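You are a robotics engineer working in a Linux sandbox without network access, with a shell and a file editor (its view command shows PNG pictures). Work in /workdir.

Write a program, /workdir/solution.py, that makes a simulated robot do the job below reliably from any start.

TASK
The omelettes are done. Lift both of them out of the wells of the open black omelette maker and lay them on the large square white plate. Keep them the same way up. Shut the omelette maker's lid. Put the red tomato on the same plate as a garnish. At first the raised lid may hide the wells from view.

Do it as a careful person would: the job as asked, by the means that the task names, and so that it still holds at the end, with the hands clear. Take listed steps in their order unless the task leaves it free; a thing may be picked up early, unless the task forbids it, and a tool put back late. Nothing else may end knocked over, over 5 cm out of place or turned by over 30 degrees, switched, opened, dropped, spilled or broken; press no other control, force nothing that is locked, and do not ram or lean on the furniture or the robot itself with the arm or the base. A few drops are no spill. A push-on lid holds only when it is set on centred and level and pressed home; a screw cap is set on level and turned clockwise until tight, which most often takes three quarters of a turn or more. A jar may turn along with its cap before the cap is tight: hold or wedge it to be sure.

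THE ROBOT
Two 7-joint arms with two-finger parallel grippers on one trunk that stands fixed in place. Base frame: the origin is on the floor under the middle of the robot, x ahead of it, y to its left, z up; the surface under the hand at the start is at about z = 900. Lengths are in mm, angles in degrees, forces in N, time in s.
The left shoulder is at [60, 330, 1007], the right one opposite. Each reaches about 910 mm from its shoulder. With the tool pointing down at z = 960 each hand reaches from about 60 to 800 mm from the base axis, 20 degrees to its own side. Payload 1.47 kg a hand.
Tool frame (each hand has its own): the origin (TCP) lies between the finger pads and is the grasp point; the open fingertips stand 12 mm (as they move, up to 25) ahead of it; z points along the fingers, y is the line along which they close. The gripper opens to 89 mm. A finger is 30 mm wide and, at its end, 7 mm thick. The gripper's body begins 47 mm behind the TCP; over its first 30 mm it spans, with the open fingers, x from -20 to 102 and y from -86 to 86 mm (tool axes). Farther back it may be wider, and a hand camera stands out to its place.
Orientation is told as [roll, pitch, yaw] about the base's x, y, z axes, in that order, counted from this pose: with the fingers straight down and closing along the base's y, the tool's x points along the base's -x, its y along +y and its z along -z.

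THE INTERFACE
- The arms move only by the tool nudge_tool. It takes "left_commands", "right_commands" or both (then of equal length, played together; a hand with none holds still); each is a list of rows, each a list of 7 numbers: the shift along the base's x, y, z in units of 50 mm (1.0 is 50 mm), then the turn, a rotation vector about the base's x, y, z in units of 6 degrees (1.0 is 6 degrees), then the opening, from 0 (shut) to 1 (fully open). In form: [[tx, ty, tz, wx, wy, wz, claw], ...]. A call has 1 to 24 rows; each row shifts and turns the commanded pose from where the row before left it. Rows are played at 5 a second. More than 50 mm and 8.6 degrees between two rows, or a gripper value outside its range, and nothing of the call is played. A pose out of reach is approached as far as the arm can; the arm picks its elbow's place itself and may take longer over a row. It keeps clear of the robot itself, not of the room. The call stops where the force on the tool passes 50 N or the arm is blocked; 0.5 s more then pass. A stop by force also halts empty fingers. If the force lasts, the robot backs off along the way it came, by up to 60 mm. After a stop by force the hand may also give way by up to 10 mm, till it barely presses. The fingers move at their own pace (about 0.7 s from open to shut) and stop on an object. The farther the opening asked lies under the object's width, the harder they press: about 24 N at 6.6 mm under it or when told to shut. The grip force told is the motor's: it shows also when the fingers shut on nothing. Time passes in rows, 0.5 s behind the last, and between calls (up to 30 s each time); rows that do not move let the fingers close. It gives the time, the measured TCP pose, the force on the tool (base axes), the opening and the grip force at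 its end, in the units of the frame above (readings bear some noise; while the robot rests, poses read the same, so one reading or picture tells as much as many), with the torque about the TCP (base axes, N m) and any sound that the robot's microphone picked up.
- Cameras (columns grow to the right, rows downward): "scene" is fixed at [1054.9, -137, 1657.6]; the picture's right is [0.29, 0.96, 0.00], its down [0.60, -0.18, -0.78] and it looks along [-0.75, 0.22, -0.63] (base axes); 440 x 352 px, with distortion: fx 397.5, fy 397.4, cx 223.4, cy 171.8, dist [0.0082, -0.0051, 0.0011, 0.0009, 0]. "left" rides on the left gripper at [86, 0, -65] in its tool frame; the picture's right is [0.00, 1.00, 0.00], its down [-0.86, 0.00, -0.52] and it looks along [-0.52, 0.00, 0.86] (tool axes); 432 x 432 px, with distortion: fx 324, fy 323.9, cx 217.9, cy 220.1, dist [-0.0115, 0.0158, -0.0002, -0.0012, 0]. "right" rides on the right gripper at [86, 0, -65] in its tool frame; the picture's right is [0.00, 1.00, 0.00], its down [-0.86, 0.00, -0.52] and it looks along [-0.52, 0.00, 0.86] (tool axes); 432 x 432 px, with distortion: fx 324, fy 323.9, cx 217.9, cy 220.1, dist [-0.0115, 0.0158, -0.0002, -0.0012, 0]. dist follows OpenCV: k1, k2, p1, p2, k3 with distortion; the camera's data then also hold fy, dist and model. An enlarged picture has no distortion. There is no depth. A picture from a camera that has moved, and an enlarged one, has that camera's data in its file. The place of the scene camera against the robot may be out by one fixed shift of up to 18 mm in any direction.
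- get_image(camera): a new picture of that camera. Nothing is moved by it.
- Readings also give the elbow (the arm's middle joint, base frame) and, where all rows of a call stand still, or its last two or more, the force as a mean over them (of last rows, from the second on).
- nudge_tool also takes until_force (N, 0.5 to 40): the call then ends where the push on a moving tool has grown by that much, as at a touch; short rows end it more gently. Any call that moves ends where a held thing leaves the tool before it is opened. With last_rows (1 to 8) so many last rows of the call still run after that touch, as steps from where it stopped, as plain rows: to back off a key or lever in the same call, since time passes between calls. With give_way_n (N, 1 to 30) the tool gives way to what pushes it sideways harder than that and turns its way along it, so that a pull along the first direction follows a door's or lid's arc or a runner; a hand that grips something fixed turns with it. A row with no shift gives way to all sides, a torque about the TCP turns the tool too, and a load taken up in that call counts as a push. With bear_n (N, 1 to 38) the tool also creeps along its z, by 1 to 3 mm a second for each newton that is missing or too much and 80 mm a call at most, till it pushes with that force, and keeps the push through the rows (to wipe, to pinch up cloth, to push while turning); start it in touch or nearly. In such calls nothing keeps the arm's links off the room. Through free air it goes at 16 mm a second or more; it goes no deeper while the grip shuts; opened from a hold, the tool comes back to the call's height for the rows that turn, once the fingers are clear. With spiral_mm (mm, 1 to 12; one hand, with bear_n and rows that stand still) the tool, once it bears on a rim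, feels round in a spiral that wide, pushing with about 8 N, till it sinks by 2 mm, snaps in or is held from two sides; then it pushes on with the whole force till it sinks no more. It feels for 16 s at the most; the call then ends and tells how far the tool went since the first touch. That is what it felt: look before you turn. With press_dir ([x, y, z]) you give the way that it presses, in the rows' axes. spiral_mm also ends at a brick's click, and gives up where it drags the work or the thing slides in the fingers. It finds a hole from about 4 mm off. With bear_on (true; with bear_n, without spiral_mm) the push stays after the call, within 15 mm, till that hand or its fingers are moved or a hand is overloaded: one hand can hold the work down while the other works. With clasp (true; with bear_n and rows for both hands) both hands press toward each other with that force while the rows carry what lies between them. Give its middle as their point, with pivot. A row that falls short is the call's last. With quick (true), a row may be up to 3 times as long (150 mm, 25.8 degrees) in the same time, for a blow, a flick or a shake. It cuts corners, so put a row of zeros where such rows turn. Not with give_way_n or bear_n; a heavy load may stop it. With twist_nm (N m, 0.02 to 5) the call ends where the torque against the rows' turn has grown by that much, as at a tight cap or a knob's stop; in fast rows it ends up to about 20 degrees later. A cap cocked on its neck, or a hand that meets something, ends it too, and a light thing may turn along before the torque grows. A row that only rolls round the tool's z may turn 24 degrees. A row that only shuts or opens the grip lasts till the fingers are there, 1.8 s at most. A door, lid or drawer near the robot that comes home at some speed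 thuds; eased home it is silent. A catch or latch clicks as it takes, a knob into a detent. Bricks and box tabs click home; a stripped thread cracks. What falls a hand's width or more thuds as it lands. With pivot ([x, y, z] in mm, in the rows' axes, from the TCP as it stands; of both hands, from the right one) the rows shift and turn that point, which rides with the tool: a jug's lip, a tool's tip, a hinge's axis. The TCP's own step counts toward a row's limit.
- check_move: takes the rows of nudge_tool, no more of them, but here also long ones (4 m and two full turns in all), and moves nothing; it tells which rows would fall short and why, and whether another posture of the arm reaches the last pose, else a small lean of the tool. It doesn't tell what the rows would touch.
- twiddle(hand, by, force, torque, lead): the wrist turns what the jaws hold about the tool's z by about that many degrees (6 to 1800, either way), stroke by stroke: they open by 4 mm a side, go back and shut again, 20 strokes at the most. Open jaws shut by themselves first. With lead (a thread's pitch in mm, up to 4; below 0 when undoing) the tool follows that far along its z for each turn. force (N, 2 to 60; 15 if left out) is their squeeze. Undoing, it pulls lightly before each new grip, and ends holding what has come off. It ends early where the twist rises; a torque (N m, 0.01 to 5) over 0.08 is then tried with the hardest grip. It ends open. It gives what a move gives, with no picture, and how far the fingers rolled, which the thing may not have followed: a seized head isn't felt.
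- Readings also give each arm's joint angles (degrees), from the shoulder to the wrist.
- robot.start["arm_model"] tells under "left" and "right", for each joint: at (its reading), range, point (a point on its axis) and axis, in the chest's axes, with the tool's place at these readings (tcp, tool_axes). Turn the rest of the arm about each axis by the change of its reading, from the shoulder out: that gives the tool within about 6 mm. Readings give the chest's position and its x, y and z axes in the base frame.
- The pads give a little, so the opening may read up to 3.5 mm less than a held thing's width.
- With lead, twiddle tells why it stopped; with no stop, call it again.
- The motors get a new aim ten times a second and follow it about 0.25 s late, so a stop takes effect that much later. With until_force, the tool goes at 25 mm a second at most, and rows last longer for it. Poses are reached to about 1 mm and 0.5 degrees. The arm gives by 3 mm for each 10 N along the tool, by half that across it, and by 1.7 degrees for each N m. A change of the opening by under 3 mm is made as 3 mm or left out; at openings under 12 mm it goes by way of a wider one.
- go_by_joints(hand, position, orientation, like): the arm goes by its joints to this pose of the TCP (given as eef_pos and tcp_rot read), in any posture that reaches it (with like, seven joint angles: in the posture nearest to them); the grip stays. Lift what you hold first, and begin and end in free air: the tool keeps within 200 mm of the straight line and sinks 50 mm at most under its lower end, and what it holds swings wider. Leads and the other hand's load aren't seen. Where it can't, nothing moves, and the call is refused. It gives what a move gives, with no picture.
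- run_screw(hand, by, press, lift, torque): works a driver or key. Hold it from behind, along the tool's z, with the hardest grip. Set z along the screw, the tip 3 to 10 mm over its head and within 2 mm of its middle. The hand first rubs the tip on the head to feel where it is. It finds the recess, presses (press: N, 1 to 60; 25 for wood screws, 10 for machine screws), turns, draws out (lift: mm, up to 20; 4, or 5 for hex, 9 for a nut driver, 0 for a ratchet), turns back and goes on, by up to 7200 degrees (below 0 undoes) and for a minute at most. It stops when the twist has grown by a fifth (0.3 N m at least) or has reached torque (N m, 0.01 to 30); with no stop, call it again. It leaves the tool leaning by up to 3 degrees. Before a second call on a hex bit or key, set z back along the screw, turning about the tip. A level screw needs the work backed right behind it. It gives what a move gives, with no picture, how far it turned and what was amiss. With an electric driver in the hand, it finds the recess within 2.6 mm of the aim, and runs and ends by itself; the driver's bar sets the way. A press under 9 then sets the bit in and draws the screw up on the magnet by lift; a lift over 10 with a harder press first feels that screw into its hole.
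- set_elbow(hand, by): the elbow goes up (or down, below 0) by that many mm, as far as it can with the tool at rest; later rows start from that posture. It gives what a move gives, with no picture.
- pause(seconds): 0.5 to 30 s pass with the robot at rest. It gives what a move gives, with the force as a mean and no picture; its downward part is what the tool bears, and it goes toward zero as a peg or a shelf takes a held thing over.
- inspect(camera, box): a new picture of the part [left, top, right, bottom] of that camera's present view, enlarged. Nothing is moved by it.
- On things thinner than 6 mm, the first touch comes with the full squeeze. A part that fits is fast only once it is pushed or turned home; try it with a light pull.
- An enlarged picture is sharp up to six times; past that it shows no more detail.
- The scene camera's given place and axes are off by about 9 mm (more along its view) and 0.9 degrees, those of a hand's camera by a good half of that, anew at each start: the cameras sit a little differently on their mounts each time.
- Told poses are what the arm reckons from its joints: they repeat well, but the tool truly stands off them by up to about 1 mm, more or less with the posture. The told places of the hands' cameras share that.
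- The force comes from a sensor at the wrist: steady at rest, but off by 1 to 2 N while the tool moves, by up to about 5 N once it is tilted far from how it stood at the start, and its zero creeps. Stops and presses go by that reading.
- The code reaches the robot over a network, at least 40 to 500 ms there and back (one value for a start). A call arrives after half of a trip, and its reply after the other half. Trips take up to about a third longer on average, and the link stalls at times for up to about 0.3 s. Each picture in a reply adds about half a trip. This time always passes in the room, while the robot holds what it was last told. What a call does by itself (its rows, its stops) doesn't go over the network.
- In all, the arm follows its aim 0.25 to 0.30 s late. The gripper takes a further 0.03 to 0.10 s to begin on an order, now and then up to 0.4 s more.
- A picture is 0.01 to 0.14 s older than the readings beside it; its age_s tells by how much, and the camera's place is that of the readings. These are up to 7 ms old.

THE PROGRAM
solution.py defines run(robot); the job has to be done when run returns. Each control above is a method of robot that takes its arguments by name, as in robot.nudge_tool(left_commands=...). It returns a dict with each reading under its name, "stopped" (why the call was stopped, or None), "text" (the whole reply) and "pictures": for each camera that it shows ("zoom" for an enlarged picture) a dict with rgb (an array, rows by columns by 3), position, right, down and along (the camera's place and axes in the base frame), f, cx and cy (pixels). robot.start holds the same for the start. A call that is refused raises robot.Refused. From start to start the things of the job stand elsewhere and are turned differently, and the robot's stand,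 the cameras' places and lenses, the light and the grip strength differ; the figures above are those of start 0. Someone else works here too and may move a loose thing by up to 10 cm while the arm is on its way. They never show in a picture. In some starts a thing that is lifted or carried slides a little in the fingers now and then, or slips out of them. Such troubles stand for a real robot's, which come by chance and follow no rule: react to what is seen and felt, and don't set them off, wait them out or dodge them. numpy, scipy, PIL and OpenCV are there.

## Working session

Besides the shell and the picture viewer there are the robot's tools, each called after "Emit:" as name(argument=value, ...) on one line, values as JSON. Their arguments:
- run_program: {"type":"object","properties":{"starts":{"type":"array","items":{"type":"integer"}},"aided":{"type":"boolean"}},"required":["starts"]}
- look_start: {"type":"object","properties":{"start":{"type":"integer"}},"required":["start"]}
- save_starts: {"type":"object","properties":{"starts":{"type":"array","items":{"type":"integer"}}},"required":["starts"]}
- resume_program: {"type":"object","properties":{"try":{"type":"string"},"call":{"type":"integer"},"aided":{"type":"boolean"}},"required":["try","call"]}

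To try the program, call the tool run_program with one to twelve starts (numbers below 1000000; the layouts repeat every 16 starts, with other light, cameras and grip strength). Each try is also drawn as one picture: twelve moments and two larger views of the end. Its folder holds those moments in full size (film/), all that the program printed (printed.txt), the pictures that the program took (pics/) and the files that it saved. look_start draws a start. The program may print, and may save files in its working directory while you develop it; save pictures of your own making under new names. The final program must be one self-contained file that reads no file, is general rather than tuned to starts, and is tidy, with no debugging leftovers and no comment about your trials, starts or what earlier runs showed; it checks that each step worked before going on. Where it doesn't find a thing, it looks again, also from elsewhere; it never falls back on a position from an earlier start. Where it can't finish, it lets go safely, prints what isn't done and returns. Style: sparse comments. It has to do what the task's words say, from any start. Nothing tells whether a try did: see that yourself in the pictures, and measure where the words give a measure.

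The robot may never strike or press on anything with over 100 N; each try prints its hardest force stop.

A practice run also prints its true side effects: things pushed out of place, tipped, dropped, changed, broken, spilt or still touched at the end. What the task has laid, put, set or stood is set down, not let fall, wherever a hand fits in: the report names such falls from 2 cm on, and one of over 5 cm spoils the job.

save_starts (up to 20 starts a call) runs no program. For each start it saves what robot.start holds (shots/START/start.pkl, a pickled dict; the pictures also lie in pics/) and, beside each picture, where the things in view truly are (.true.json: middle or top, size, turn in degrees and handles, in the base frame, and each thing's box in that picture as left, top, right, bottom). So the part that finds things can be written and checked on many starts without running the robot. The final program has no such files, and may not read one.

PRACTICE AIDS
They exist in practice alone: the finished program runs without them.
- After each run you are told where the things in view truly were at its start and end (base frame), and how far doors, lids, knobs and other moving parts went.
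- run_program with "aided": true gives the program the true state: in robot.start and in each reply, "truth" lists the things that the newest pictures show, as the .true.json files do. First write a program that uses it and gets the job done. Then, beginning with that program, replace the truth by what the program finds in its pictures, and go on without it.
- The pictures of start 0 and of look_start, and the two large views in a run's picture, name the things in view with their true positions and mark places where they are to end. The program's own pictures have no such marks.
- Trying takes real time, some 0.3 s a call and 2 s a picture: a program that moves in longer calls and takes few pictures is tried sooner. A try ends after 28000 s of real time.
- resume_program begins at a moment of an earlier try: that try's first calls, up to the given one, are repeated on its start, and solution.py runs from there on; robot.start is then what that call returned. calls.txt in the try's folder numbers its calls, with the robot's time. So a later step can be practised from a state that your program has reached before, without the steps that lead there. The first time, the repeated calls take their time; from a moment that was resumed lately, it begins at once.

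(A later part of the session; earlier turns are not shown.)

Emit:
run_program(starts=[75,76,77,78,79,80,81,82,83,84,85,86])

```text
start 75: the program ran to its end; ended at 199 s after 114 calls; force stops 0; side effects: none; picture: runs/035_start75/film.png
truly, at the start (base frame, mm): omelette middle [525.0, 162.0, 948.0]; square dinner plate middle [396.0, -34.0, 915.0], turned 90.0 degrees; omelette middle [548.0, 262.0, 948.0]; omelette maker lid middle [439.0, 233.0, 1038.0], turned to 99.0 degrees (shut 0.0, open 99.0); tomato middle [518.0, -374.0, 934.0]; small whisk middle [377.0, -379.0, 982.0], turned 91.0 degrees; spinach leaf middle [521.0, -215.0, 984.0], turned 131.0 degrees; spinach leaf middle [532.0, -244.0, 970.0], turned 97.0 degrees; spinach leaf middle [555.0, -231.0, 984.0], turned 132.0 degrees; spinach leaf middle [539.0, -227.0, 977.0], turned 142.0 degrees; measuring jug middle [396.0, -365.0, 941.0], turned -112.0 degrees; spinach leaf middle [504.0, -203.0, 968.0], turned -20.0 degrees; spinach leaf middle [539.0, -245.0, 963.0], turned 13.0 degrees; spinach leaf middle [496.0, -177.0, 979.0], turned -167.0 degrees; spinach leaf middle [516.0, -230.0, 958.0], turned 164.0 degrees; spinach leaf middle [509.0, -184.0, 975.0], turned -8.0 degrees
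truly, at the end (base frame, mm): omelette middle [412.0, -67.0, 919.0]; square dinner plate middle [396.0, -33.0, 915.0], turned 90.0 degrees; omelette middle [410.0, 5.0, 920.0]; omelette maker lid middle [554.0, 208.0, 970.0], turned to -0.0 degrees (shut 0.0, open 99.0); tomato middle [349.0, -35.0, 942.0]; omelette maker switch middle [552.0, 209.0, 991.0], turned to -11.0 degrees (shut -11.0, open 11.0); parsley bunch middle [516.0, 443.0, 962.0], turned 90.0 degrees; small whisk middle [377.0, -379.0, 982.0], turned 91.0 degrees; leaf-shaped mat middle [495.0, 408.0, 901.0], its own corners [[711.0, 250.0, 902.0], [646.0, 491.0, 901.0], [405.0, 595.0, 901.0], [374.0, 243.0, 901.0]], 100% lying open; omelette maker cord middle [423.0, 527.0, 917.0]; omelette maker middle [571.0, 204.0, 932.0], turned 77.0 degrees; measuring jug middle [396.0, -365.0, 941.0], turned -112.0 degrees; spinach leaf middle [496.0, -177.0, 979.0], turned -167.0 degrees; spinach leaf middle [521.0, -215.0, 984.0], turned 131.0 degrees; spinach leaf middle [504.0, -203.0, 968.0], turned -20.0 degrees; spinach leaf middle [509.0, -184.0, 975.0], turned -8.0 degrees
truly, parts that move: omelette maker lid turns from 0 (shut) to 99 (open) degrees: 99 at the start, -0 to 99 on the way, -0 at the end; omelette maker switch turns from -11 (shut) to 11 (open) degrees: -11 at the start, -11 to -11 on the way, -11 at the end
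Both omelettes and the tomato are on the plate, and the lid is shut.

start 76: the program ran to its end; ended at 181 s after 110 calls; force stops 0; side effects: none; picture: runs/035_start76/film.png
truly, at the start (base frame, mm): omelette middle [575.0, 162.0, 948.0]; square dinner plate middle [446.0, -35.0, 915.0], turned 89.0 degrees; omelette middle [598.0, 262.0, 948.0]; omelette maker lid middle [489.0, 233.0, 1038.0], turned to 99.0 degrees (shut 0.0, open 99.0); tomato middle [359.0, -222.0, 934.0]; omelette maker switch middle [469.0, 238.0, 1032.0], turned to -11.0 degrees (shut -11.0, open 11.0); spinach leaf middle [546.0, -177.0, 979.0], turned -167.0 degrees; spinach leaf middle [559.0, -184.0, 975.0], turned -8.0 degrees; spinach leaf middle [564.0, -185.0, 970.0], turned -38.0 degrees; spinach leaf middle [554.0, -203.0, 968.0], turned -20.0 degrees; spinach leaf middle [553.0, -179.0, 954.0], turned 68.0 degrees; spinach leaf middle [571.0, -215.0, 984.0], turned 131.0 degrees; spinach leaf middle [595.0, -179.0, 988.0], turned -95.0 degrees; spinach leaf middle [578.0, -153.0, 958.0], turned -119.0 degrees; spinach leaf middle [588.0, -189.0, 978.0], turned -87.0 degrees; spinach leaf middle [598.0, -159.0, 971.0], turned 100.0 degrees
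truly, at the end (base frame, mm): omelette middle [463.0, -74.0, 919.0]; square dinner plate middle [446.0, -34.0, 915.0], turned 89.0 degrees; omelette middle [464.0, -2.0, 919.0]; omelette maker lid middle [607.0, 209.0, 970.0], turned to -0.0 degrees (shut 0.0, open 99.0); tomato middle [398.0, -45.0, 942.0]; omelette maker switch middle [605.0, 209.0, 991.0], turned to -11.0 degrees (shut -11.0, open 11.0); parsley bunch middle [566.0, 443.0, 962.0], turned 90.0 degrees; small whisk middle [427.0, -379.0, 982.0], turned 91.0 degrees; leaf-shaped mat middle [546.0, 408.0, 901.0], its own corners [[761.0, 250.0, 902.0], [696.0, 491.0, 901.0], [455.0, 595.0, 901.0], [425.0, 243.0, 901.0]], 100% lying open; omelette maker middle [624.0, 205.0, 932.0], turned 79.0 degrees; measuring jug middle [446.0, -365.0, 941.0], turned -112.0 degrees; omelette maker cord middle [473.0, 526.0, 917.0]; spinach leaf middle [546.0, -177.0, 979.0], turned -167.0 degrees; spinach leaf middle [571.0, -215.0, 984.0], turned 131.0 degrees; spinach leaf middle [554.0, -203.0, 968.0], turned -20.0 degrees; spinach leaf middle [559.0, -184.0, 975.0], turned -8.0 degrees
truly, parts that move: omelette maker lid turns from 0 (shut) to 99 (open) degrees: 99 at the start, -0 to 99 on the way, -0 at the end; omelette maker switch turns from -11 (shut) to 11 (open) degrees: -11 at the start, -11 to -11 on the way, -11 at the end
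Both omelettes and the tomato are on the plate, and the lid is shut.

start 77: the program ran to its end; ended at 212 s after 109 calls; force stops 0; side effects: none; picture: runs/035_start77/film.png
truly, at the start (base frame, mm): omelette middle [625.0, 162.0, 948.0]; square dinner plate middle [497.0, -35.0, 915.0], turned 88.0 degrees; omelette middle [648.0, 262.0, 948.0]; omelette maker lid middle [539.0, 233.0, 1038.0], turned to 99.0 degrees (shut 0.0, open 99.0); tomato middle [425.0, -215.0, 934.0]; omelette maker switch middle [519.0, 238.0, 1032.0], turned to -11.0 degrees (shut -11.0, open 11.0); spinach leaf middle [596.0, -177.0, 979.0], turned -167.0 degrees; spinach leaf middle [609.0, -184.0, 975.0], turned -8.0 degrees; spinach leaf middle [604.0, -203.0, 968.0], turned -20.0 degrees; spinach leaf middle [614.0, -185.0, 970.0], turned -38.0 degrees; spinach leaf middle [603.0, -179.0, 954.0], turned 68.0 degrees; spinach leaf middle [621.0, -215.0, 984.0], turned 131.0 degrees; spinach leaf middle [645.0, -179.0, 988.0], turned -95.0 degrees; spinach leaf middle [628.0, -153.0, 958.0], turned -119.0 degrees
truly, at the end (base frame, mm): omelette middle [516.0, -69.0, 919.0]; square dinner plate middle [497.0, -35.0, 915.0], turned 88.0 degrees; omelette middle [513.0, 2.0, 920.0]; omelette maker lid middle [653.0, 209.0, 970.0], turned to -0.0 degrees (shut 0.0, open 99.0); tomato middle [458.0, -39.0, 942.0]; omelette maker switch middle [651.0, 210.0, 991.0], turned to -11.0 degrees (shut -11.0, open 11.0); small whisk middle [477.0, -379.0, 982.0], turned 91.0 degrees; parsley bunch middle [616.0, 443.0, 962.0], turned 90.0 degrees; measuring jug middle [496.0, -365.0, 941.0], turned -112.0 degrees; leaf-shaped mat middle [595.0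, 408.0, 901.0], its own corners [[811.0, 250.0, 902.0], [746.0, 491.0, 901.0], [505.0, 595.0, 901.0], [474.0, 243.0, 901.0]], 100% lying open; omelette maker cord middle [521.0, 528.0, 917.0]; omelette maker middle [669.0, 205.0, 932.0], turned 78.0 degrees; spinach leaf middle [596.0, -177.0, 979.0], turned -167.0 degrees; spinach leaf middle [621.0, -215.0, 984.0], turned 131.0 degrees; spinach leaf middle [604.0, -203.0, 968.0], turned -20.0 degrees; spinach leaf middle [609.0, -184.0, 975.0], turned -8.0 degrees
truly, parts that move: omelette maker lid turns from 0 (shut) to 99 (open) degrees: 99 at the start, -0 to 99 on the way, -0 at the end; omelette maker switch turns from -11 (shut) to 11 (open) degrees: -11 at the start, -11 to -11 on the way, -11 at the end
Both omelettes and the tomato are on the plate, and the lid is shut.

start 78: the program ran to its end; ended at 223 s after 110 calls; force stops 0; side effects: none; picture: runs/035_start78/film.png
truly, at the start (base frame, mm): omelette middle [575.0, 162.0, 948.0]; square dinner plate middle [451.0, -36.0, 915.0], turned 87.0 degrees; omelette middle [598.0, 262.0, 948.0]; omelette maker lid middle [489.0, 234.0, 1038.0], turned to 99.0 degrees (shut 0.0, open 99.0); tomato middle [372.0, -207.0, 934.0]; omelette maker switch middle [469.0, 238.0, 1032.0], turned to -11.0 degrees (shut -11.0, open 11.0); spinach leaf middle [546.0, -177.0, 979.0], turned -167.0 degrees; spinach leaf middle [559.0, -184.0, 975.0], turned -8.0 degrees; spinach leaf middle [564.0, -185.0, 970.0], turned -38.0 degrees; spinach leaf middle [554.0, -203.0, 968.0], turned -20.0 degrees; spinach leaf middle [553.0, -179.0, 954.0], turned 68.0 degrees; spinach leaf middle [571.0, -215.0, 984.0], turned 131.0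 degrees; spinach leaf middle [595.0, -179.0, 988.0], turned -95.0 degrees; spinach leaf middle [578.0, -153.0, 958.0], turned -119.0 degrees; spinach leaf middle [588.0, -189.0, 978.0], turned -87.0 degrees; spinach leaf middle [599.0, -159.0, 971.0], turned 100.0 degrees
truly, at the end (base frame, mm): omelette middle [463.0, -73.0, 919.0]; square dinner plate middle [451.0, -36.0, 915.0], turned 87.0 degrees; omelette middle [466.0, 2.0, 920.0]; omelette maker lid middle [605.0, 210.0, 970.0], turned to -0.0 degrees (shut 0.0, open 99.0); tomato middle [401.0, -34.0, 942.0]; omelette maker switch middle [603.0, 211.0, 991.0], turned to -11.0 degrees (shut -11.0, open 11.0); small whisk middle [427.0, -379.0, 982.0], turned 91.0 degrees; parsley bunch middle [565.0, 443.0, 962.0], turned 90.0 degrees; leaf-shaped mat middle [545.0, 408.0, 901.0], its own corners [[761.0, 250.0, 902.0], [696.0, 491.0, 901.0], [455.0, 595.0, 901.0], [424.0, 243.0, 901.0]], 100% lying open; omelette maker cord middle [472.0, 528.0, 917.0]; measuring jug middle [447.0, -365.0, 941.0], turned -112.0 degrees; omelette maker middle [622.0, 206.0, 932.0], turned 78.0 degrees; spinach leaf middle [546.0, -177.0, 979.0], turned -167.0 degrees; spinach leaf middle [571.0, -215.0, 984.0], turned 131.0 degrees; spinach leaf middle [554.0, -203.0, 968.0], turned -20.0 degrees; spinach leaf middle [559.0, -184.0, 975.0], turned -8.0 degrees
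truly, parts that move: omelette maker lid turns from 0 (shut) to 99 (open) degrees: 99 at the start, -0 to 99 on the way, -0 at the end; omelette maker switch turns from -11 (shut) to 11 (open) degrees: -11 at the start, -11 to -11 on the way, -11 at the end
Both omelettes and the tomato are on the plate, and the lid is shut.

start 79: the program ran to its end; ended at 210 s after 112 calls; force stops 0; side effects: none; picture: runs/035_start79/film.png
truly, at the start (base frame, mm): omelette middle [575.0, 112.0, 948.0]; square dinner plate middle [445.0, -85.0, 915.0], turned 89.0 degrees; omelette middle [598.0, 212.0, 948.0]; omelette maker lid middle [489.0, 183.0, 1038.0], turned to 99.0 degrees (shut 0.0, open 99.0); tomato middle [370.0, -290.0, 934.0]; omelette maker switch middle [469.0, 188.0, 1032.0], turned to -11.0 degrees (shut -11.0, open 11.0); spinach leaf middle [546.0, -227.0, 979.0], turned -167.0 degrees; spinach leaf middle [559.0, -234.0, 975.0], turned -8.0 degrees; omelette maker middle [620.0, 154.0, 933.0], turned 77.0 degrees; spinach leaf middle [564.0, -235.0, 970.0], turned -38.0 degrees; spinach leaf middle [553.0, -229.0, 954.0], turned 68.0 degrees; spinach leaf middle [554.0, -253.0, 968.0], turned -20.0 degrees; parsley bunch middle [566.0, 393.0, 962.0], turned 90.0 degrees; spinach leaf middle [578.0, -203.0, 958.0], turned -119.0 degrees; spinach leaf middle [595.0, -229.0, 988.0], turned -95.0 degrees; spinach leaf middle [571.0, -265.0, 984.0], turned 131.0 degrees
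truly, at the end (base frame, mm): omelette middle [455.0, -124.0, 919.0]; square dinner plate middle [446.0, -85.0, 915.0], turned 89.0 degrees; omelette middle [454.0, -47.0, 919.0]; omelette maker lid middle [603.0, 159.0, 970.0], turned to -0.0 degrees (shut 0.0, open 99.0); tomato middle [395.0, -93.0, 942.0]; omelette maker switch middle [601.0, 159.0, 991.0], turned to -11.0 degrees (shut -11.0, open 11.0); parsley bunch middle [566.0, 393.0, 962.0], turned 90.0 degrees; small whisk middle [427.0, -429.0, 982.0], turned 91.0 degrees; leaf-shaped mat middle [545.0, 358.0, 901.0], its own corners [[761.0, 200.0, 902.0], [696.0, 441.0, 901.0], [455.0, 545.0, 901.0], [424.0, 193.0, 901.0]], 100% lying open; omelette maker cord middle [472.0, 478.0, 917.0]; omelette maker middle [620.0, 155.0, 932.0], turned 77.0 degrees; measuring jug middle [446.0, -415.0, 941.0], turned -112.0 degrees; spinach leaf middle [546.0, -227.0, 979.0], turned -167.0 degrees; spinach leaf middle [571.0, -265.0, 984.0], turned 131.0 degrees; spinach leaf middle [554.0, -253.0, 968.0], turned -20.0 degrees; spinach leaf middle [559.0, -234.0, 975.0], turned -8.0 degrees
truly, parts that move: omelette maker lid turns from 0 (shut) to 99 (open) degrees: 99 at the start, -0 to 99 on the way, -0 at the end; omelette maker switch turns from -11 (shut) to 11 (open) degrees: -11 at the start, -11 to -11 on the way, -11 at the end
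Both omelettes and the tomato are on the plate, and the lid is shut.

start 80: the program ran to its end; ended at 194 s after 110 calls; force stops 0; side effects: none; picture: runs/035_start80/film.png
truly, at the start (base frame, mm): omelette middle [575.0, 162.0, 948.0]; square dinner plate middle [445.0, -35.0, 915.0], turned 89.0 degrees; omelette middle [598.0, 262.0, 948.0]; omelette maker lid middle [489.0, 233.0, 1038.0], turned to 99.0 degrees (shut 0.0, open 99.0); tomato middle [389.0, -233.0, 934.0]; omelette maker switch middle [469.0, 238.0, 1032.0], turned to -11.0 degrees (shut -11.0, open 11.0); spinach leaf middle [546.0, -177.0, 979.0], turned -167.0 degrees; spinach leaf middle [559.0, -184.0, 975.0], turned -8.0 degrees; spinach leaf middle [564.0, -185.0, 970.0], turned -38.0 degrees; spinach leaf middle [554.0, -203.0, 968.0], turned -20.0 degrees; spinach leaf middle [553.0, -179.0, 954.0], turned 68.0 degrees; spinach leaf middle [571.0, -215.0, 984.0], turned 131.0 degrees; spinach leaf middle [595.0, -179.0, 988.0], turned -95.0 degrees; spinach leaf middle [578.0, -153.0, 958.0], turned -119.0 degrees; spinach leaf middle [588.0, -189.0, 978.0], turned -87.0 degrees; spinach leaf middle [598.0, -159.0, 971.0], turned 100.0 degrees
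truly, at the end (base frame, mm): omelette middle [464.0, -71.0, 919.0]; square dinner plate middle [446.0, -34.0, 915.0], turned 89.0 degrees; omelette middle [463.0, 1.0, 919.0]; omelette maker lid middle [606.0, 209.0, 970.0], turned to -0.0 degrees (shut 0.0, open 99.0); tomato middle [402.0, -33.0, 942.0]; omelette maker switch middle [604.0, 209.0, 991.0], turned to -11.0 degrees (shut -11.0, open 11.0); small whisk middle [427.0, -379.0, 982.0], turned 91.0 degrees; parsley bunch middle [566.0, 442.0, 962.0], turned 90.0 degrees; measuring jug middle [446.0, -365.0, 941.0], turned -112.0 degrees; leaf-shaped mat middle [545.0, 408.0, 901.0], its own corners [[761.0, 250.0, 902.0], [696.0, 491.0, 901.0], [455.0, 594.0, 901.0], [425.0, 243.0, 901.0]], 100% lying open; omelette maker middle [623.0, 205.0, 932.0], turned 79.0 degrees; omelette maker cord middle [473.0, 526.0, 917.0]; spinach leaf middle [546.0, -177.0, 979.0], turned -167.0 degrees; spinach leaf middle [571.0, -215.0, 984.0], turned 131.0 degrees; spinach leaf middle [554.0, -203.0, 968.0], turned -20.0 degrees; spinach leaf middle [559.0, -184.0, 975.0], turned -8.0 degrees
truly, parts that move: omelette maker lid turns from 0 (shut) to 99 (open) degrees: 99 at the start, -0 to 99 on the way, -0 at the end; omelette maker switch turns from -11 (shut) to 11 (open) degrees: -11 at the start, -11 to -11 on the way, -11 at the end
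Both omelettes and the tomato are on the plate, and the lid is shut.

start 81: the program ran to its end; ended at 208 s after 111 calls; force stops 0; side effects: none; picture: runs/035_start81/film.png
truly, at the start (base frame, mm): omelette middle [575.0, 112.0, 948.0]; square dinner plate middle [446.0, -85.0, 915.0], turned 89.0 degrees; omelette middle [598.0, 212.0, 948.0]; omelette maker lid middle [489.0, 183.0, 1038.0], turned to 99.0 degrees (shut 0.0, open 99.0); tomato middle [387.0, -262.0, 934.0]; omelette maker switch middle [469.0, 188.0, 1032.0], turned to -11.0 degrees (shut -11.0, open 11.0); spinach leaf middle [546.0, -227.0, 979.0], turned -167.0 degrees; spinach leaf middle [559.0, -234.0, 975.0], turned -8.0 degrees; spinach leaf middle [564.0, -235.0, 970.0], turned -38.0 degrees; spinach leaf middle [553.0, -229.0, 954.0], turned 68.0 degrees; spinach leaf middle [554.0, -253.0, 968.0], turned -20.0 degrees; spinach leaf middle [578.0, -203.0, 958.0], turned -119.0 degrees; spinach leaf middle [595.0, -229.0, 988.0], turned -95.0 degrees; spinach leaf middle [571.0, -265.0, 984.0], turned 131.0 degrees; spinach leaf middle [598.0, -194.0, 967.0], turned -65.0 degrees; spinach leaf middle [598.0, -209.0, 971.0], turned 100.0 degrees
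truly, at the end (base frame, mm): omelette middle [467.0, -117.0, 919.0]; square dinner plate middle [446.0, -84.0, 915.0], turned 89.0 degrees; omelette middle [465.0, -47.0, 920.0]; omelette maker lid middle [603.0, 159.0, 970.0], turned to -0.0 degrees (shut 0.0, open 99.0); tomato middle [404.0, -80.0, 942.0]; omelette maker switch middle [601.0, 160.0, 991.0], turned to -11.0 degrees (shut -11.0, open 11.0); small whisk middle [427.0, -429.0, 982.0], turned 91.0 degrees; parsley bunch middle [566.0, 393.0, 962.0], turned 90.0 degrees; measuring jug middle [446.0, -415.0, 941.0], turned -112.0 degrees; leaf-shaped mat middle [545.0, 358.0, 901.0], its own corners [[761.0, 200.0, 902.0], [696.0, 441.0, 901.0], [455.0, 545.0, 901.0], [424.0, 193.0, 901.0]], 100% lying open; spinach leaf middle [546.0, -227.0, 979.0], turned -167.0 degrees; omelette maker middle [620.0, 155.0, 932.0], turned 78.0 degrees; omelette maker cord middle [472.0, 477.0, 917.0]; spinach leaf middle [571.0, -265.0, 984.0], turned 131.0 degrees; spinach leaf middle [554.0, -253.0, 968.0], turned -20.0 degrees; spinach leaf middle [559.0, -234.0, 975.0], turned -8.0 degrees
truly, parts that move: omelette maker lid turns from 0 (shut) to 99 (open) degrees: 99 at the start, -0 to 99 on the way, -0 at the end; omelette maker switch turns from -11 (shut) to 11 (open) degrees: -11 at the start, -11 to -11 on the way, -11 at the end
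Both omelettes and the tomato are on the plate, and the lid is shut.

start 82: the program ran to its end; ended at 180 s after 112 calls; force stops 0; side effects: none; picture: runs/035_start82/film.png
truly, at the start (base frame, mm): omelette middle [575.0, 112.0, 948.0]; square dinner plate middle [445.0, -84.0, 915.0], turned 89.0 degrees; omelette middle [598.0, 212.0, 948.0]; omelette maker lid middle [489.0, 183.0, 1038.0], turned to 99.0 degrees (shut 0.0, open 99.0); tomato middle [352.0, -271.0, 934.0]; omelette maker switch middle [469.0, 188.0, 1032.0], turned to -11.0 degrees (shut -11.0, open 11.0); omelette maker middle [620.0, 154.0, 933.0], turned 77.0 degrees; spinach leaf middle [546.0, -227.0, 979.0], turned -167.0 degrees; parsley bunch middle [566.0, 393.0, 962.0], turned 90.0 degrees; spinach leaf middle [559.0, -234.0, 975.0], turned -8.0 degrees; spinach leaf middle [564.0, -235.0, 970.0], turned -38.0 degrees; spinach leaf middle [553.0, -229.0, 954.0], turned 68.0 degrees; spinach leaf middle [554.0, -253.0, 968.0], turned -20.0 degrees; spinach leaf middle [595.0, -229.0, 988.0], turned -95.0 degrees; spinach leaf middle [578.0, -203.0, 958.0], turned -119.0 degrees; spinach leaf middle [571.0, -265.0, 984.0], turned 131.0 degrees
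truly, at the end (base frame, mm): omelette middle [455.0, -126.0, 919.0]; square dinner plate middle [446.0, -84.0, 915.0], turned 89.0 degrees; omelette middle [455.0, -51.0, 919.0]; omelette maker lid middle [603.0, 160.0, 970.0], turned to -0.0 degrees (shut 0.0, open 99.0); tomato middle [396.0, -95.0, 942.0]; omelette maker switch middle [601.0, 161.0, 991.0], turned to -11.0 degrees (shut -11.0, open 11.0); parsley bunch middle [566.0, 393.0, 962.0], turned 90.0 degrees; small whisk middle [427.0, -429.0, 982.0], turned 91.0 degrees; leaf-shaped mat middle [545.0, 358.0, 901.0], its own corners [[761.0, 200.0, 902.0], [696.0, 441.0, 901.0], [455.0, 545.0, 901.0], [424.0, 193.0, 901.0]], 100% lying open; omelette maker cord middle [472.0, 478.0, 917.0]; measuring jug middle [446.0, -415.0, 941.0], turned -112.0 degrees; omelette maker middle [620.0, 156.0, 932.0], turned 77.0 degrees; spinach leaf middle [546.0, -227.0, 979.0], turned -167.0 degrees; spinach leaf middle [571.0, -265.0, 984.0], turned 131.0 degrees; spinach leaf middle [554.0, -253.0, 968.0], turned -20.0 degrees; spinach leaf middle [559.0, -234.0, 975.0], turned -8.0 degrees
truly, parts that move: omelette maker lid turns from 0 (shut) to 99 (open) degrees: 99 at the start, -0 to 99 on the way, -0 at the end; omelette maker switch turns from -11 (shut) to 11 (open) degrees: -11 at the start, -11 to -11 on the way, -11 at the end
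Both omelettes and the tomato are on the plate, and the lid is shut.

start 83: the program ran to its end; ended at 197 s after 111 calls; force stops 0; side effects: none; picture: runs/035_start83/film.png
truly, at the start (base frame, mm): omelette middle [625.0, 112.0, 948.0]; square dinner plate middle [496.0, -84.0, 915.0], turned 89.0 degrees; omelette middle [648.0, 212.0, 948.0]; omelette maker lid middle [539.0, 184.0, 1038.0], turned to 99.0 degrees (shut 0.0, open 99.0); tomato middle [438.0, -264.0, 934.0]; omelette maker switch middle [519.0, 188.0, 1032.0], turned to -11.0 degrees (shut -11.0, open 11.0); spinach leaf middle [596.0, -227.0, 979.0], turned -167.0 degrees; omelette maker middle [670.0, 154.0, 933.0], turned 77.0 degrees; spinach leaf middle [609.0, -234.0, 975.0], turned -8.0 degrees
truly, at the end (base frame, mm): omelette middle [509.0, -123.0, 919.0]; square dinner plate middle [496.0, -84.0, 915.0], turned 89.0 degrees; omelette middle [513.0, -49.0, 919.0]; omelette maker lid middle [654.0, 159.0, 970.0], turned to -0.0 degrees (shut 0.0, open 99.0); tomato middle [447.0, -91.0, 942.0]; omelette maker switch middle [652.0, 160.0, 991.0], turned to -11.0 degrees (shut -11.0, open 11.0); small whisk middle [477.0, -429.0, 982.0], turned 91.0 degrees; parsley bunch middle [615.0, 393.0, 962.0], turned 90.0 degrees; leaf-shaped mat middle [595.0, 358.0, 901.0], its own corners [[811.0, 200.0, 902.0], [746.0, 441.0, 901.0], [505.0, 545.0, 901.0], [474.0, 193.0, 901.0]], 100% lying open; omelette maker middle [671.0, 155.0, 932.0], turned 79.0 degrees; measuring jug middle [497.0, -415.0, 941.0], turned -112.0 degrees; omelette maker cord middle [522.0, 477.0, 917.0]; spinach leaf middle [596.0, -227.0, 979.0], turned -167.0 degrees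; spinach leaf middle [621.0, -265.0, 984.0], turned 131.0 degrees; spinach leaf middle [604.0, -253.0, 968.0], turned -20.0 degrees; spinach leaf middle [609.0, -234.0, 975.0], turned -8.0 degrees
truly, parts that move: omelette maker lid turns from 0 (shut) to 99 (open) degrees: 99 at the start, -0 to 99 on the way, -0 at the end; omelette maker switch turns from -11 (shut) to 11 (open) degrees: -11 at the start, -11 to -11 on the way, -11 at the end
Both omelettes and the tomato are on the plate, and the lid is shut.

start 84: the program ran to its end; ended at 199 s after 111 calls; force stops 0; side effects: none; picture: runs/035_start84/film.png
truly, at the start (base frame, mm): omelette middle [575.0, 162.0, 948.0]; square dinner plate middle [446.0, -34.0, 915.0], turned 89.0 degrees; omelette middle [598.0, 262.0, 948.0]; omelette maker lid middle [489.0, 234.0, 1038.0], turned to 99.0 degrees (shut 0.0, open 99.0); tomato middle [352.0, -222.0, 934.0]; omelette maker switch middle [469.0, 238.0, 1032.0], turned to -11.0 degrees (shut -11.0, open 11.0); spinach leaf middle [546.0, -177.0, 979.0], turned -167.0 degrees; spinach leaf middle [559.0, -184.0, 975.0], turned -8.0 degrees; spinach leaf middle [595.0, -179.0, 988.0], turned -95.0 degrees; spinach leaf middle [564.0, -185.0, 970.0], turned -38.0 degrees; spinach leaf middle [571.0, -215.0, 984.0], turned 131.0 degrees; spinach leaf middle [554.0, -203.0, 968.0], turned -20.0 degrees; spinach leaf middle [553.0, -179.0, 954.0], turned 68.0 degrees; spinach leaf middle [578.0, -153.0, 958.0], turned -119.0 degrees; spinach leaf middle [588.0, -189.0, 978.0], turned -87.0 degrees; spinach leaf middle [599.0, -159.0, 971.0], turned 100.0 degrees
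truly, at the end (base frame, mm): omelette middle [465.0, -70.0, 919.0]; square dinner plate middle [446.0, -34.0, 915.0], turned 89.0 degrees; omelette middle [460.0, 2.0, 920.0]; omelette maker lid middle [606.0, 208.0, 970.0], turned to -0.0 degrees (shut 0.0, open 99.0); tomato middle [397.0, -41.0, 942.0]; omelette maker switch middle [604.0, 209.0, 991.0], turned to -11.0 degrees (shut -11.0, open 11.0); small whisk middle [427.0, -379.0, 982.0], turned 91.0 degrees; parsley bunch middle [565.0, 443.0, 962.0], turned 90.0 degrees; leaf-shaped mat middle [545.0, 408.0, 901.0], its own corners [[761.0, 250.0, 902.0], [696.0, 491.0, 901.0], [455.0, 595.0, 901.0], [424.0, 243.0, 901.0]], 100% lying open; measuring jug middle [447.0, -365.0, 941.0], turned -112.0 degrees; omelette maker cord middle [473.0, 527.0, 917.0]; omelette maker middle [623.0, 204.0, 932.0], turned 78.0 degrees; spinach leaf middle [546.0, -177.0, 979.0], turned -167.0 degrees; spinach leaf middle [571.0, -215.0, 984.0], turned 131.0 degrees; spinach leaf middle [554.0, -203.0, 968.0], turned -20.0 degrees; spinach leaf middle [559.0, -184.0, 975.0], turned -8.0 degrees
truly, parts that move: omelette maker lid turns from 0 (shut) to 99 (open) degrees: 99 at the start, -0 to 99 on the way, -0 at the end; omelette maker switch turns from -11 (shut) to 11 (open) degrees: -11 at the start, -11 to -11 on the way, -11 at the end
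Both omelettes and the tomato are on the plate, and the lid is shut.

start 85: the program ran to its end; ended at 198 s after 112 calls; force stops 0; side effects: none; picture: runs/035_start85/film.png
truly, at the start (base frame, mm): omelette middle [625.0, 112.0, 948.0]; square dinner plate middle [496.0, -84.0, 915.0], turned 89.0 degrees; omelette middle [648.0, 212.0, 948.0]; omelette maker lid middle [539.0, 183.0, 1038.0], turned to 99.0 degrees (shut 0.0, open 99.0); tomato middle [415.0, -267.0, 934.0]; omelette maker switch middle [519.0, 188.0, 1032.0], turned to -11.0 degrees (shut -11.0, open 11.0); spinach leaf middle [596.0, -227.0, 979.0], turned -167.0 degrees
truly, at the end (base frame, mm): omelette middle [508.0, -127.0, 919.0]; square dinner plate middle [496.0, -84.0, 915.0], turned 89.0 degrees; omelette middle [509.0, -53.0, 919.0]; omelette maker lid middle [653.0, 159.0, 970.0], turned to -0.0 degrees (shut 0.0, open 99.0); tomato middle [448.0, -102.0, 942.0]; omelette maker switch middle [651.0, 159.0, 991.0], turned to -11.0 degrees (shut -11.0, open 11.0); small whisk middle [477.0, -429.0, 982.0], turned 91.0 degrees; parsley bunch middle [616.0, 393.0, 962.0], turned 90.0 degrees; measuring jug middle [496.0, -415.0, 941.0], turned -112.0 degrees; leaf-shaped mat middle [595.0, 358.0, 901.0], its own corners [[811.0, 200.0, 902.0], [746.0, 441.0, 901.0], [505.0, 545.0, 901.0], [474.0, 193.0, 901.0]], 100% lying open; omelette maker cord middle [522.0, 477.0, 917.0]; omelette maker middle [670.0, 155.0, 932.0], turned 77.0 degrees; spinach leaf middle [596.0, -227.0, 979.0], turned -167.0 degrees; spinach leaf middle [621.0, -265.0, 984.0], turned 131.0 degrees; spinach leaf middle [604.0, -253.0, 968.0], turned -20.0 degrees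; spinach leaf middle [609.0, -234.0, 975.0], turned -8.0 degrees
truly, parts that move: omelette maker lid turns from 0 (shut) to 99 (open) degrees: 99 at the start, -0 to 99 on the way, -0 at the end; omelette maker switch turns from -11 (shut) to 11 (open) degrees: -11 at the start, -11 to -11 on the way, -11 at the end
Both omelettes and the tomato are on the plate, and the lid is shut.

start 86: the program ran to its end; ended at 187 s after 111 calls; force stops 0; side effects: none; picture: runs/035_start86/film.png
truly, at the start (base frame, mm): omelette middle [625.0, 162.0, 948.0]; square dinner plate middle [496.0, -34.0, 915.0], turned 89.0 degrees; omelette middle [648.0, 262.0, 948.0]; omelette maker lid middle [539.0, 234.0, 1038.0], turned to 99.0 degrees (shut 0.0, open 99.0); tomato middle [401.0, -214.0, 934.0]; spinach leaf middle [596.0, -177.0, 979.0], turned -167.0 degrees; omelette maker switch middle [519.0, 238.0, 1032.0], turned to -11.0 degrees (shut -11.0, open 11.0); spinach leaf middle [609.0, -184.0, 975.0], turned -8.0 degrees; spinach leaf middle [614.0, -185.0, 970.0], turned -38.0 degrees; spinach leaf middle [604.0, -203.0, 968.0], turned -20.0 degrees; spinach leaf middle [603.0, -179.0, 954.0], turned 68.0 degrees; spinach leaf middle [621.0, -215.0, 984.0], turned 131.0 degrees; spinach leaf middle [645.0, -179.0, 988.0], turned -95.0 degrees; spinach leaf middle [628.0, -153.0, 958.0], turned -119.0 degrees; spinach leaf middle [638.0, -189.0, 978.0], turned -87.0 degrees; spinach leaf middle [649.0, -159.0, 971.0], turned 100.0 degrees
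truly, at the end (base frame, mm): omelette middle [510.0, -71.0, 918.0]; square dinner plate middle [496.0, -34.0, 915.0], turned 89.0 degrees; omelette middle [512.0, 2.0, 919.0]; omelette maker lid middle [653.0, 209.0, 970.0], turned to -0.0 degrees (shut 0.0, open 99.0); tomato middle [449.0, -40.0, 942.0]; omelette maker switch middle [651.0, 209.0, 991.0], turned to -11.0 degrees (shut -11.0, open 11.0); parsley bunch middle [615.0, 443.0, 962.0], turned 90.0 degrees; small whisk middle [477.0, -379.0, 982.0], turned 91.0 degrees; leaf-shaped mat middle [595.0, 408.0, 901.0], its own corners [[811.0, 250.0, 902.0], [746.0, 491.0, 901.0], [505.0, 595.0, 901.0], [474.0, 243.0, 901.0]], 100% lying open; omelette maker middle [670.0, 205.0, 932.0], turned 78.0 degrees; omelette maker cord middle [522.0, 527.0, 917.0]; measuring jug middle [497.0, -365.0, 941.0], turned -112.0 degrees; spinach leaf middle [596.0, -177.0, 979.0], turned -167.0 degrees; spinach leaf middle [621.0, -215.0, 984.0], turned 131.0 degrees; spinach leaf middle [604.0, -203.0, 968.0], turned -20.0 degrees; spinach leaf middle [609.0, -184.0, 975.0], turned -8.0 degrees
truly, parts that move: omelette maker lid turns from 0 (shut) to 99 (open) degrees: 99 at the start, -0 to 99 on the way, -0 at the end; omelette maker switch turns from -11 (shut) to 11 (open) degrees: -11 at the start, -11 to -11 on the way, -11 at the end
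Both omelettes and the tomato are on the plate, and the lid is shut.
```

```bash
cd /workdir && head -c 900 runs/035_start75/calls.txt; echo; ls runs/035_start75/pics | tail -6; for d in runs/035_start*; do echo $d thud=$(grep -c -i thud $d/calls.txt) left=$(grep -c "left the tool" $d/calls.txt) same=$(cmp -s $d/solution.py solution.py && echo yes); done
python - <<'EOF'
import glob, json, numpy as np, cv2
from PIL import Image, ImageDraw
tiles=[]
for d in sorted(glob.glob('/workdir/runs/035_start*')):
    f=sorted(glob.glob(d+'/pics/*right*.png'))[-1]
    im=Image.open(f).convert('RGB')
    a=np.asarray(im).astype(float)
    red=(a[...,0]-a[...,1]-abs(a[...,1]-a[...,2])/2)/(a[...,0]+30)>0.35
    n,l,s,c=cv2.connectedComponentsWithStats(red.astype(np.uint8))
    x,y=c[1+s[1:,4].argmax()]
    t=im.crop((int(x-110),int(y-85),int(x+110),int(y+135))).resize((330,330),Image.LANCZOS)
    ImageDraw.Draw(t).text((4,4),d[-7:],fill=(0,0,255))
    tiles.append(t)
M=Image.new('RGB',(330*4,330*3))
for i,t in enumerate(tiles): M.paste(t,(330*(i%4),330*(i//4)))
M.save('/workdir/dev/v.png')
EOF
```

```text
1 2.9 s nudge_tool
2 3.0 s get_image
3 5.3 s nudge_tool
4 5.5 s get_image
5 7.2 s nudge_tool
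6 7.4 s get_image
7 10.7 s nudge_tool
8 10.8 s get_image
9 14.9 s nudge_tool
10 15.0 s get_image
11 20.7 s nudge_tool
12 22.9 s nudge_tool
13 23.0 s get_image
14 24.9 s nudge_tool
15 25.1 s get_image
16 26.2 s nudge_tool
17 27.8 s nudge_tool
18 29.4 s nudge_tool
19 31.4 s nudge_tool
20 33.2 s nudge_tool
21 39.6 s nudge_tool
22 41.4 s nudge_tool
23 43.3 s nudge_tool
24 45.7 s nudge_tool
25 47.5 s nudge_tool
26 49.2 s nudge_tool
27 50.6 s nudge_tool
28 52.8 s nudge_tool
29 52.9 s get_image
30 56.6 s nudge_tool
31 57.6 s nudge_tool
32 58.5 s nudge_tool
33 59.7 s nudge_tool
34 61.3 s nudge_tool
35 61.4 s get_image
36 63.8 s nudge_tool
37 63.9 s get_image
38 65.4 s nudge_tool
39 67.0 s nudge_tool
40 68.6 s nudge_tool
41 70.4 s nudge_tool
42 72.3 s nudge_tool
43 73.9 s nudge_tool
44 75.5 s nudge_tool
4
122_right.json
122_right.png
133_left.json
133_left.png
141_right.json
141_right.png
runs/035_start75 thud=0 left=0 same=yes
runs/035_start76 thud=0 left=0 same=yes
runs/035_start77 thud=0 left=0 same=yes
runs/035_start78 thud=0 left=0 same=yes
runs/035_start79 thud=0 left=0 same=yes
runs/035_start80 thud=0 left=0 same=yes
runs/035_start81 thud=0 left=0 same=yes
runs/035_start82 thud=0 left=0 same=yes
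runs/035_start83 thud=0 left=0 same=yes
runs/035_start84 thud=0 left=0 same=yes
runs/035_start85 thud=0 left=0 same=yes
runs/035_start86 thud=0 left=0 same=yes
```

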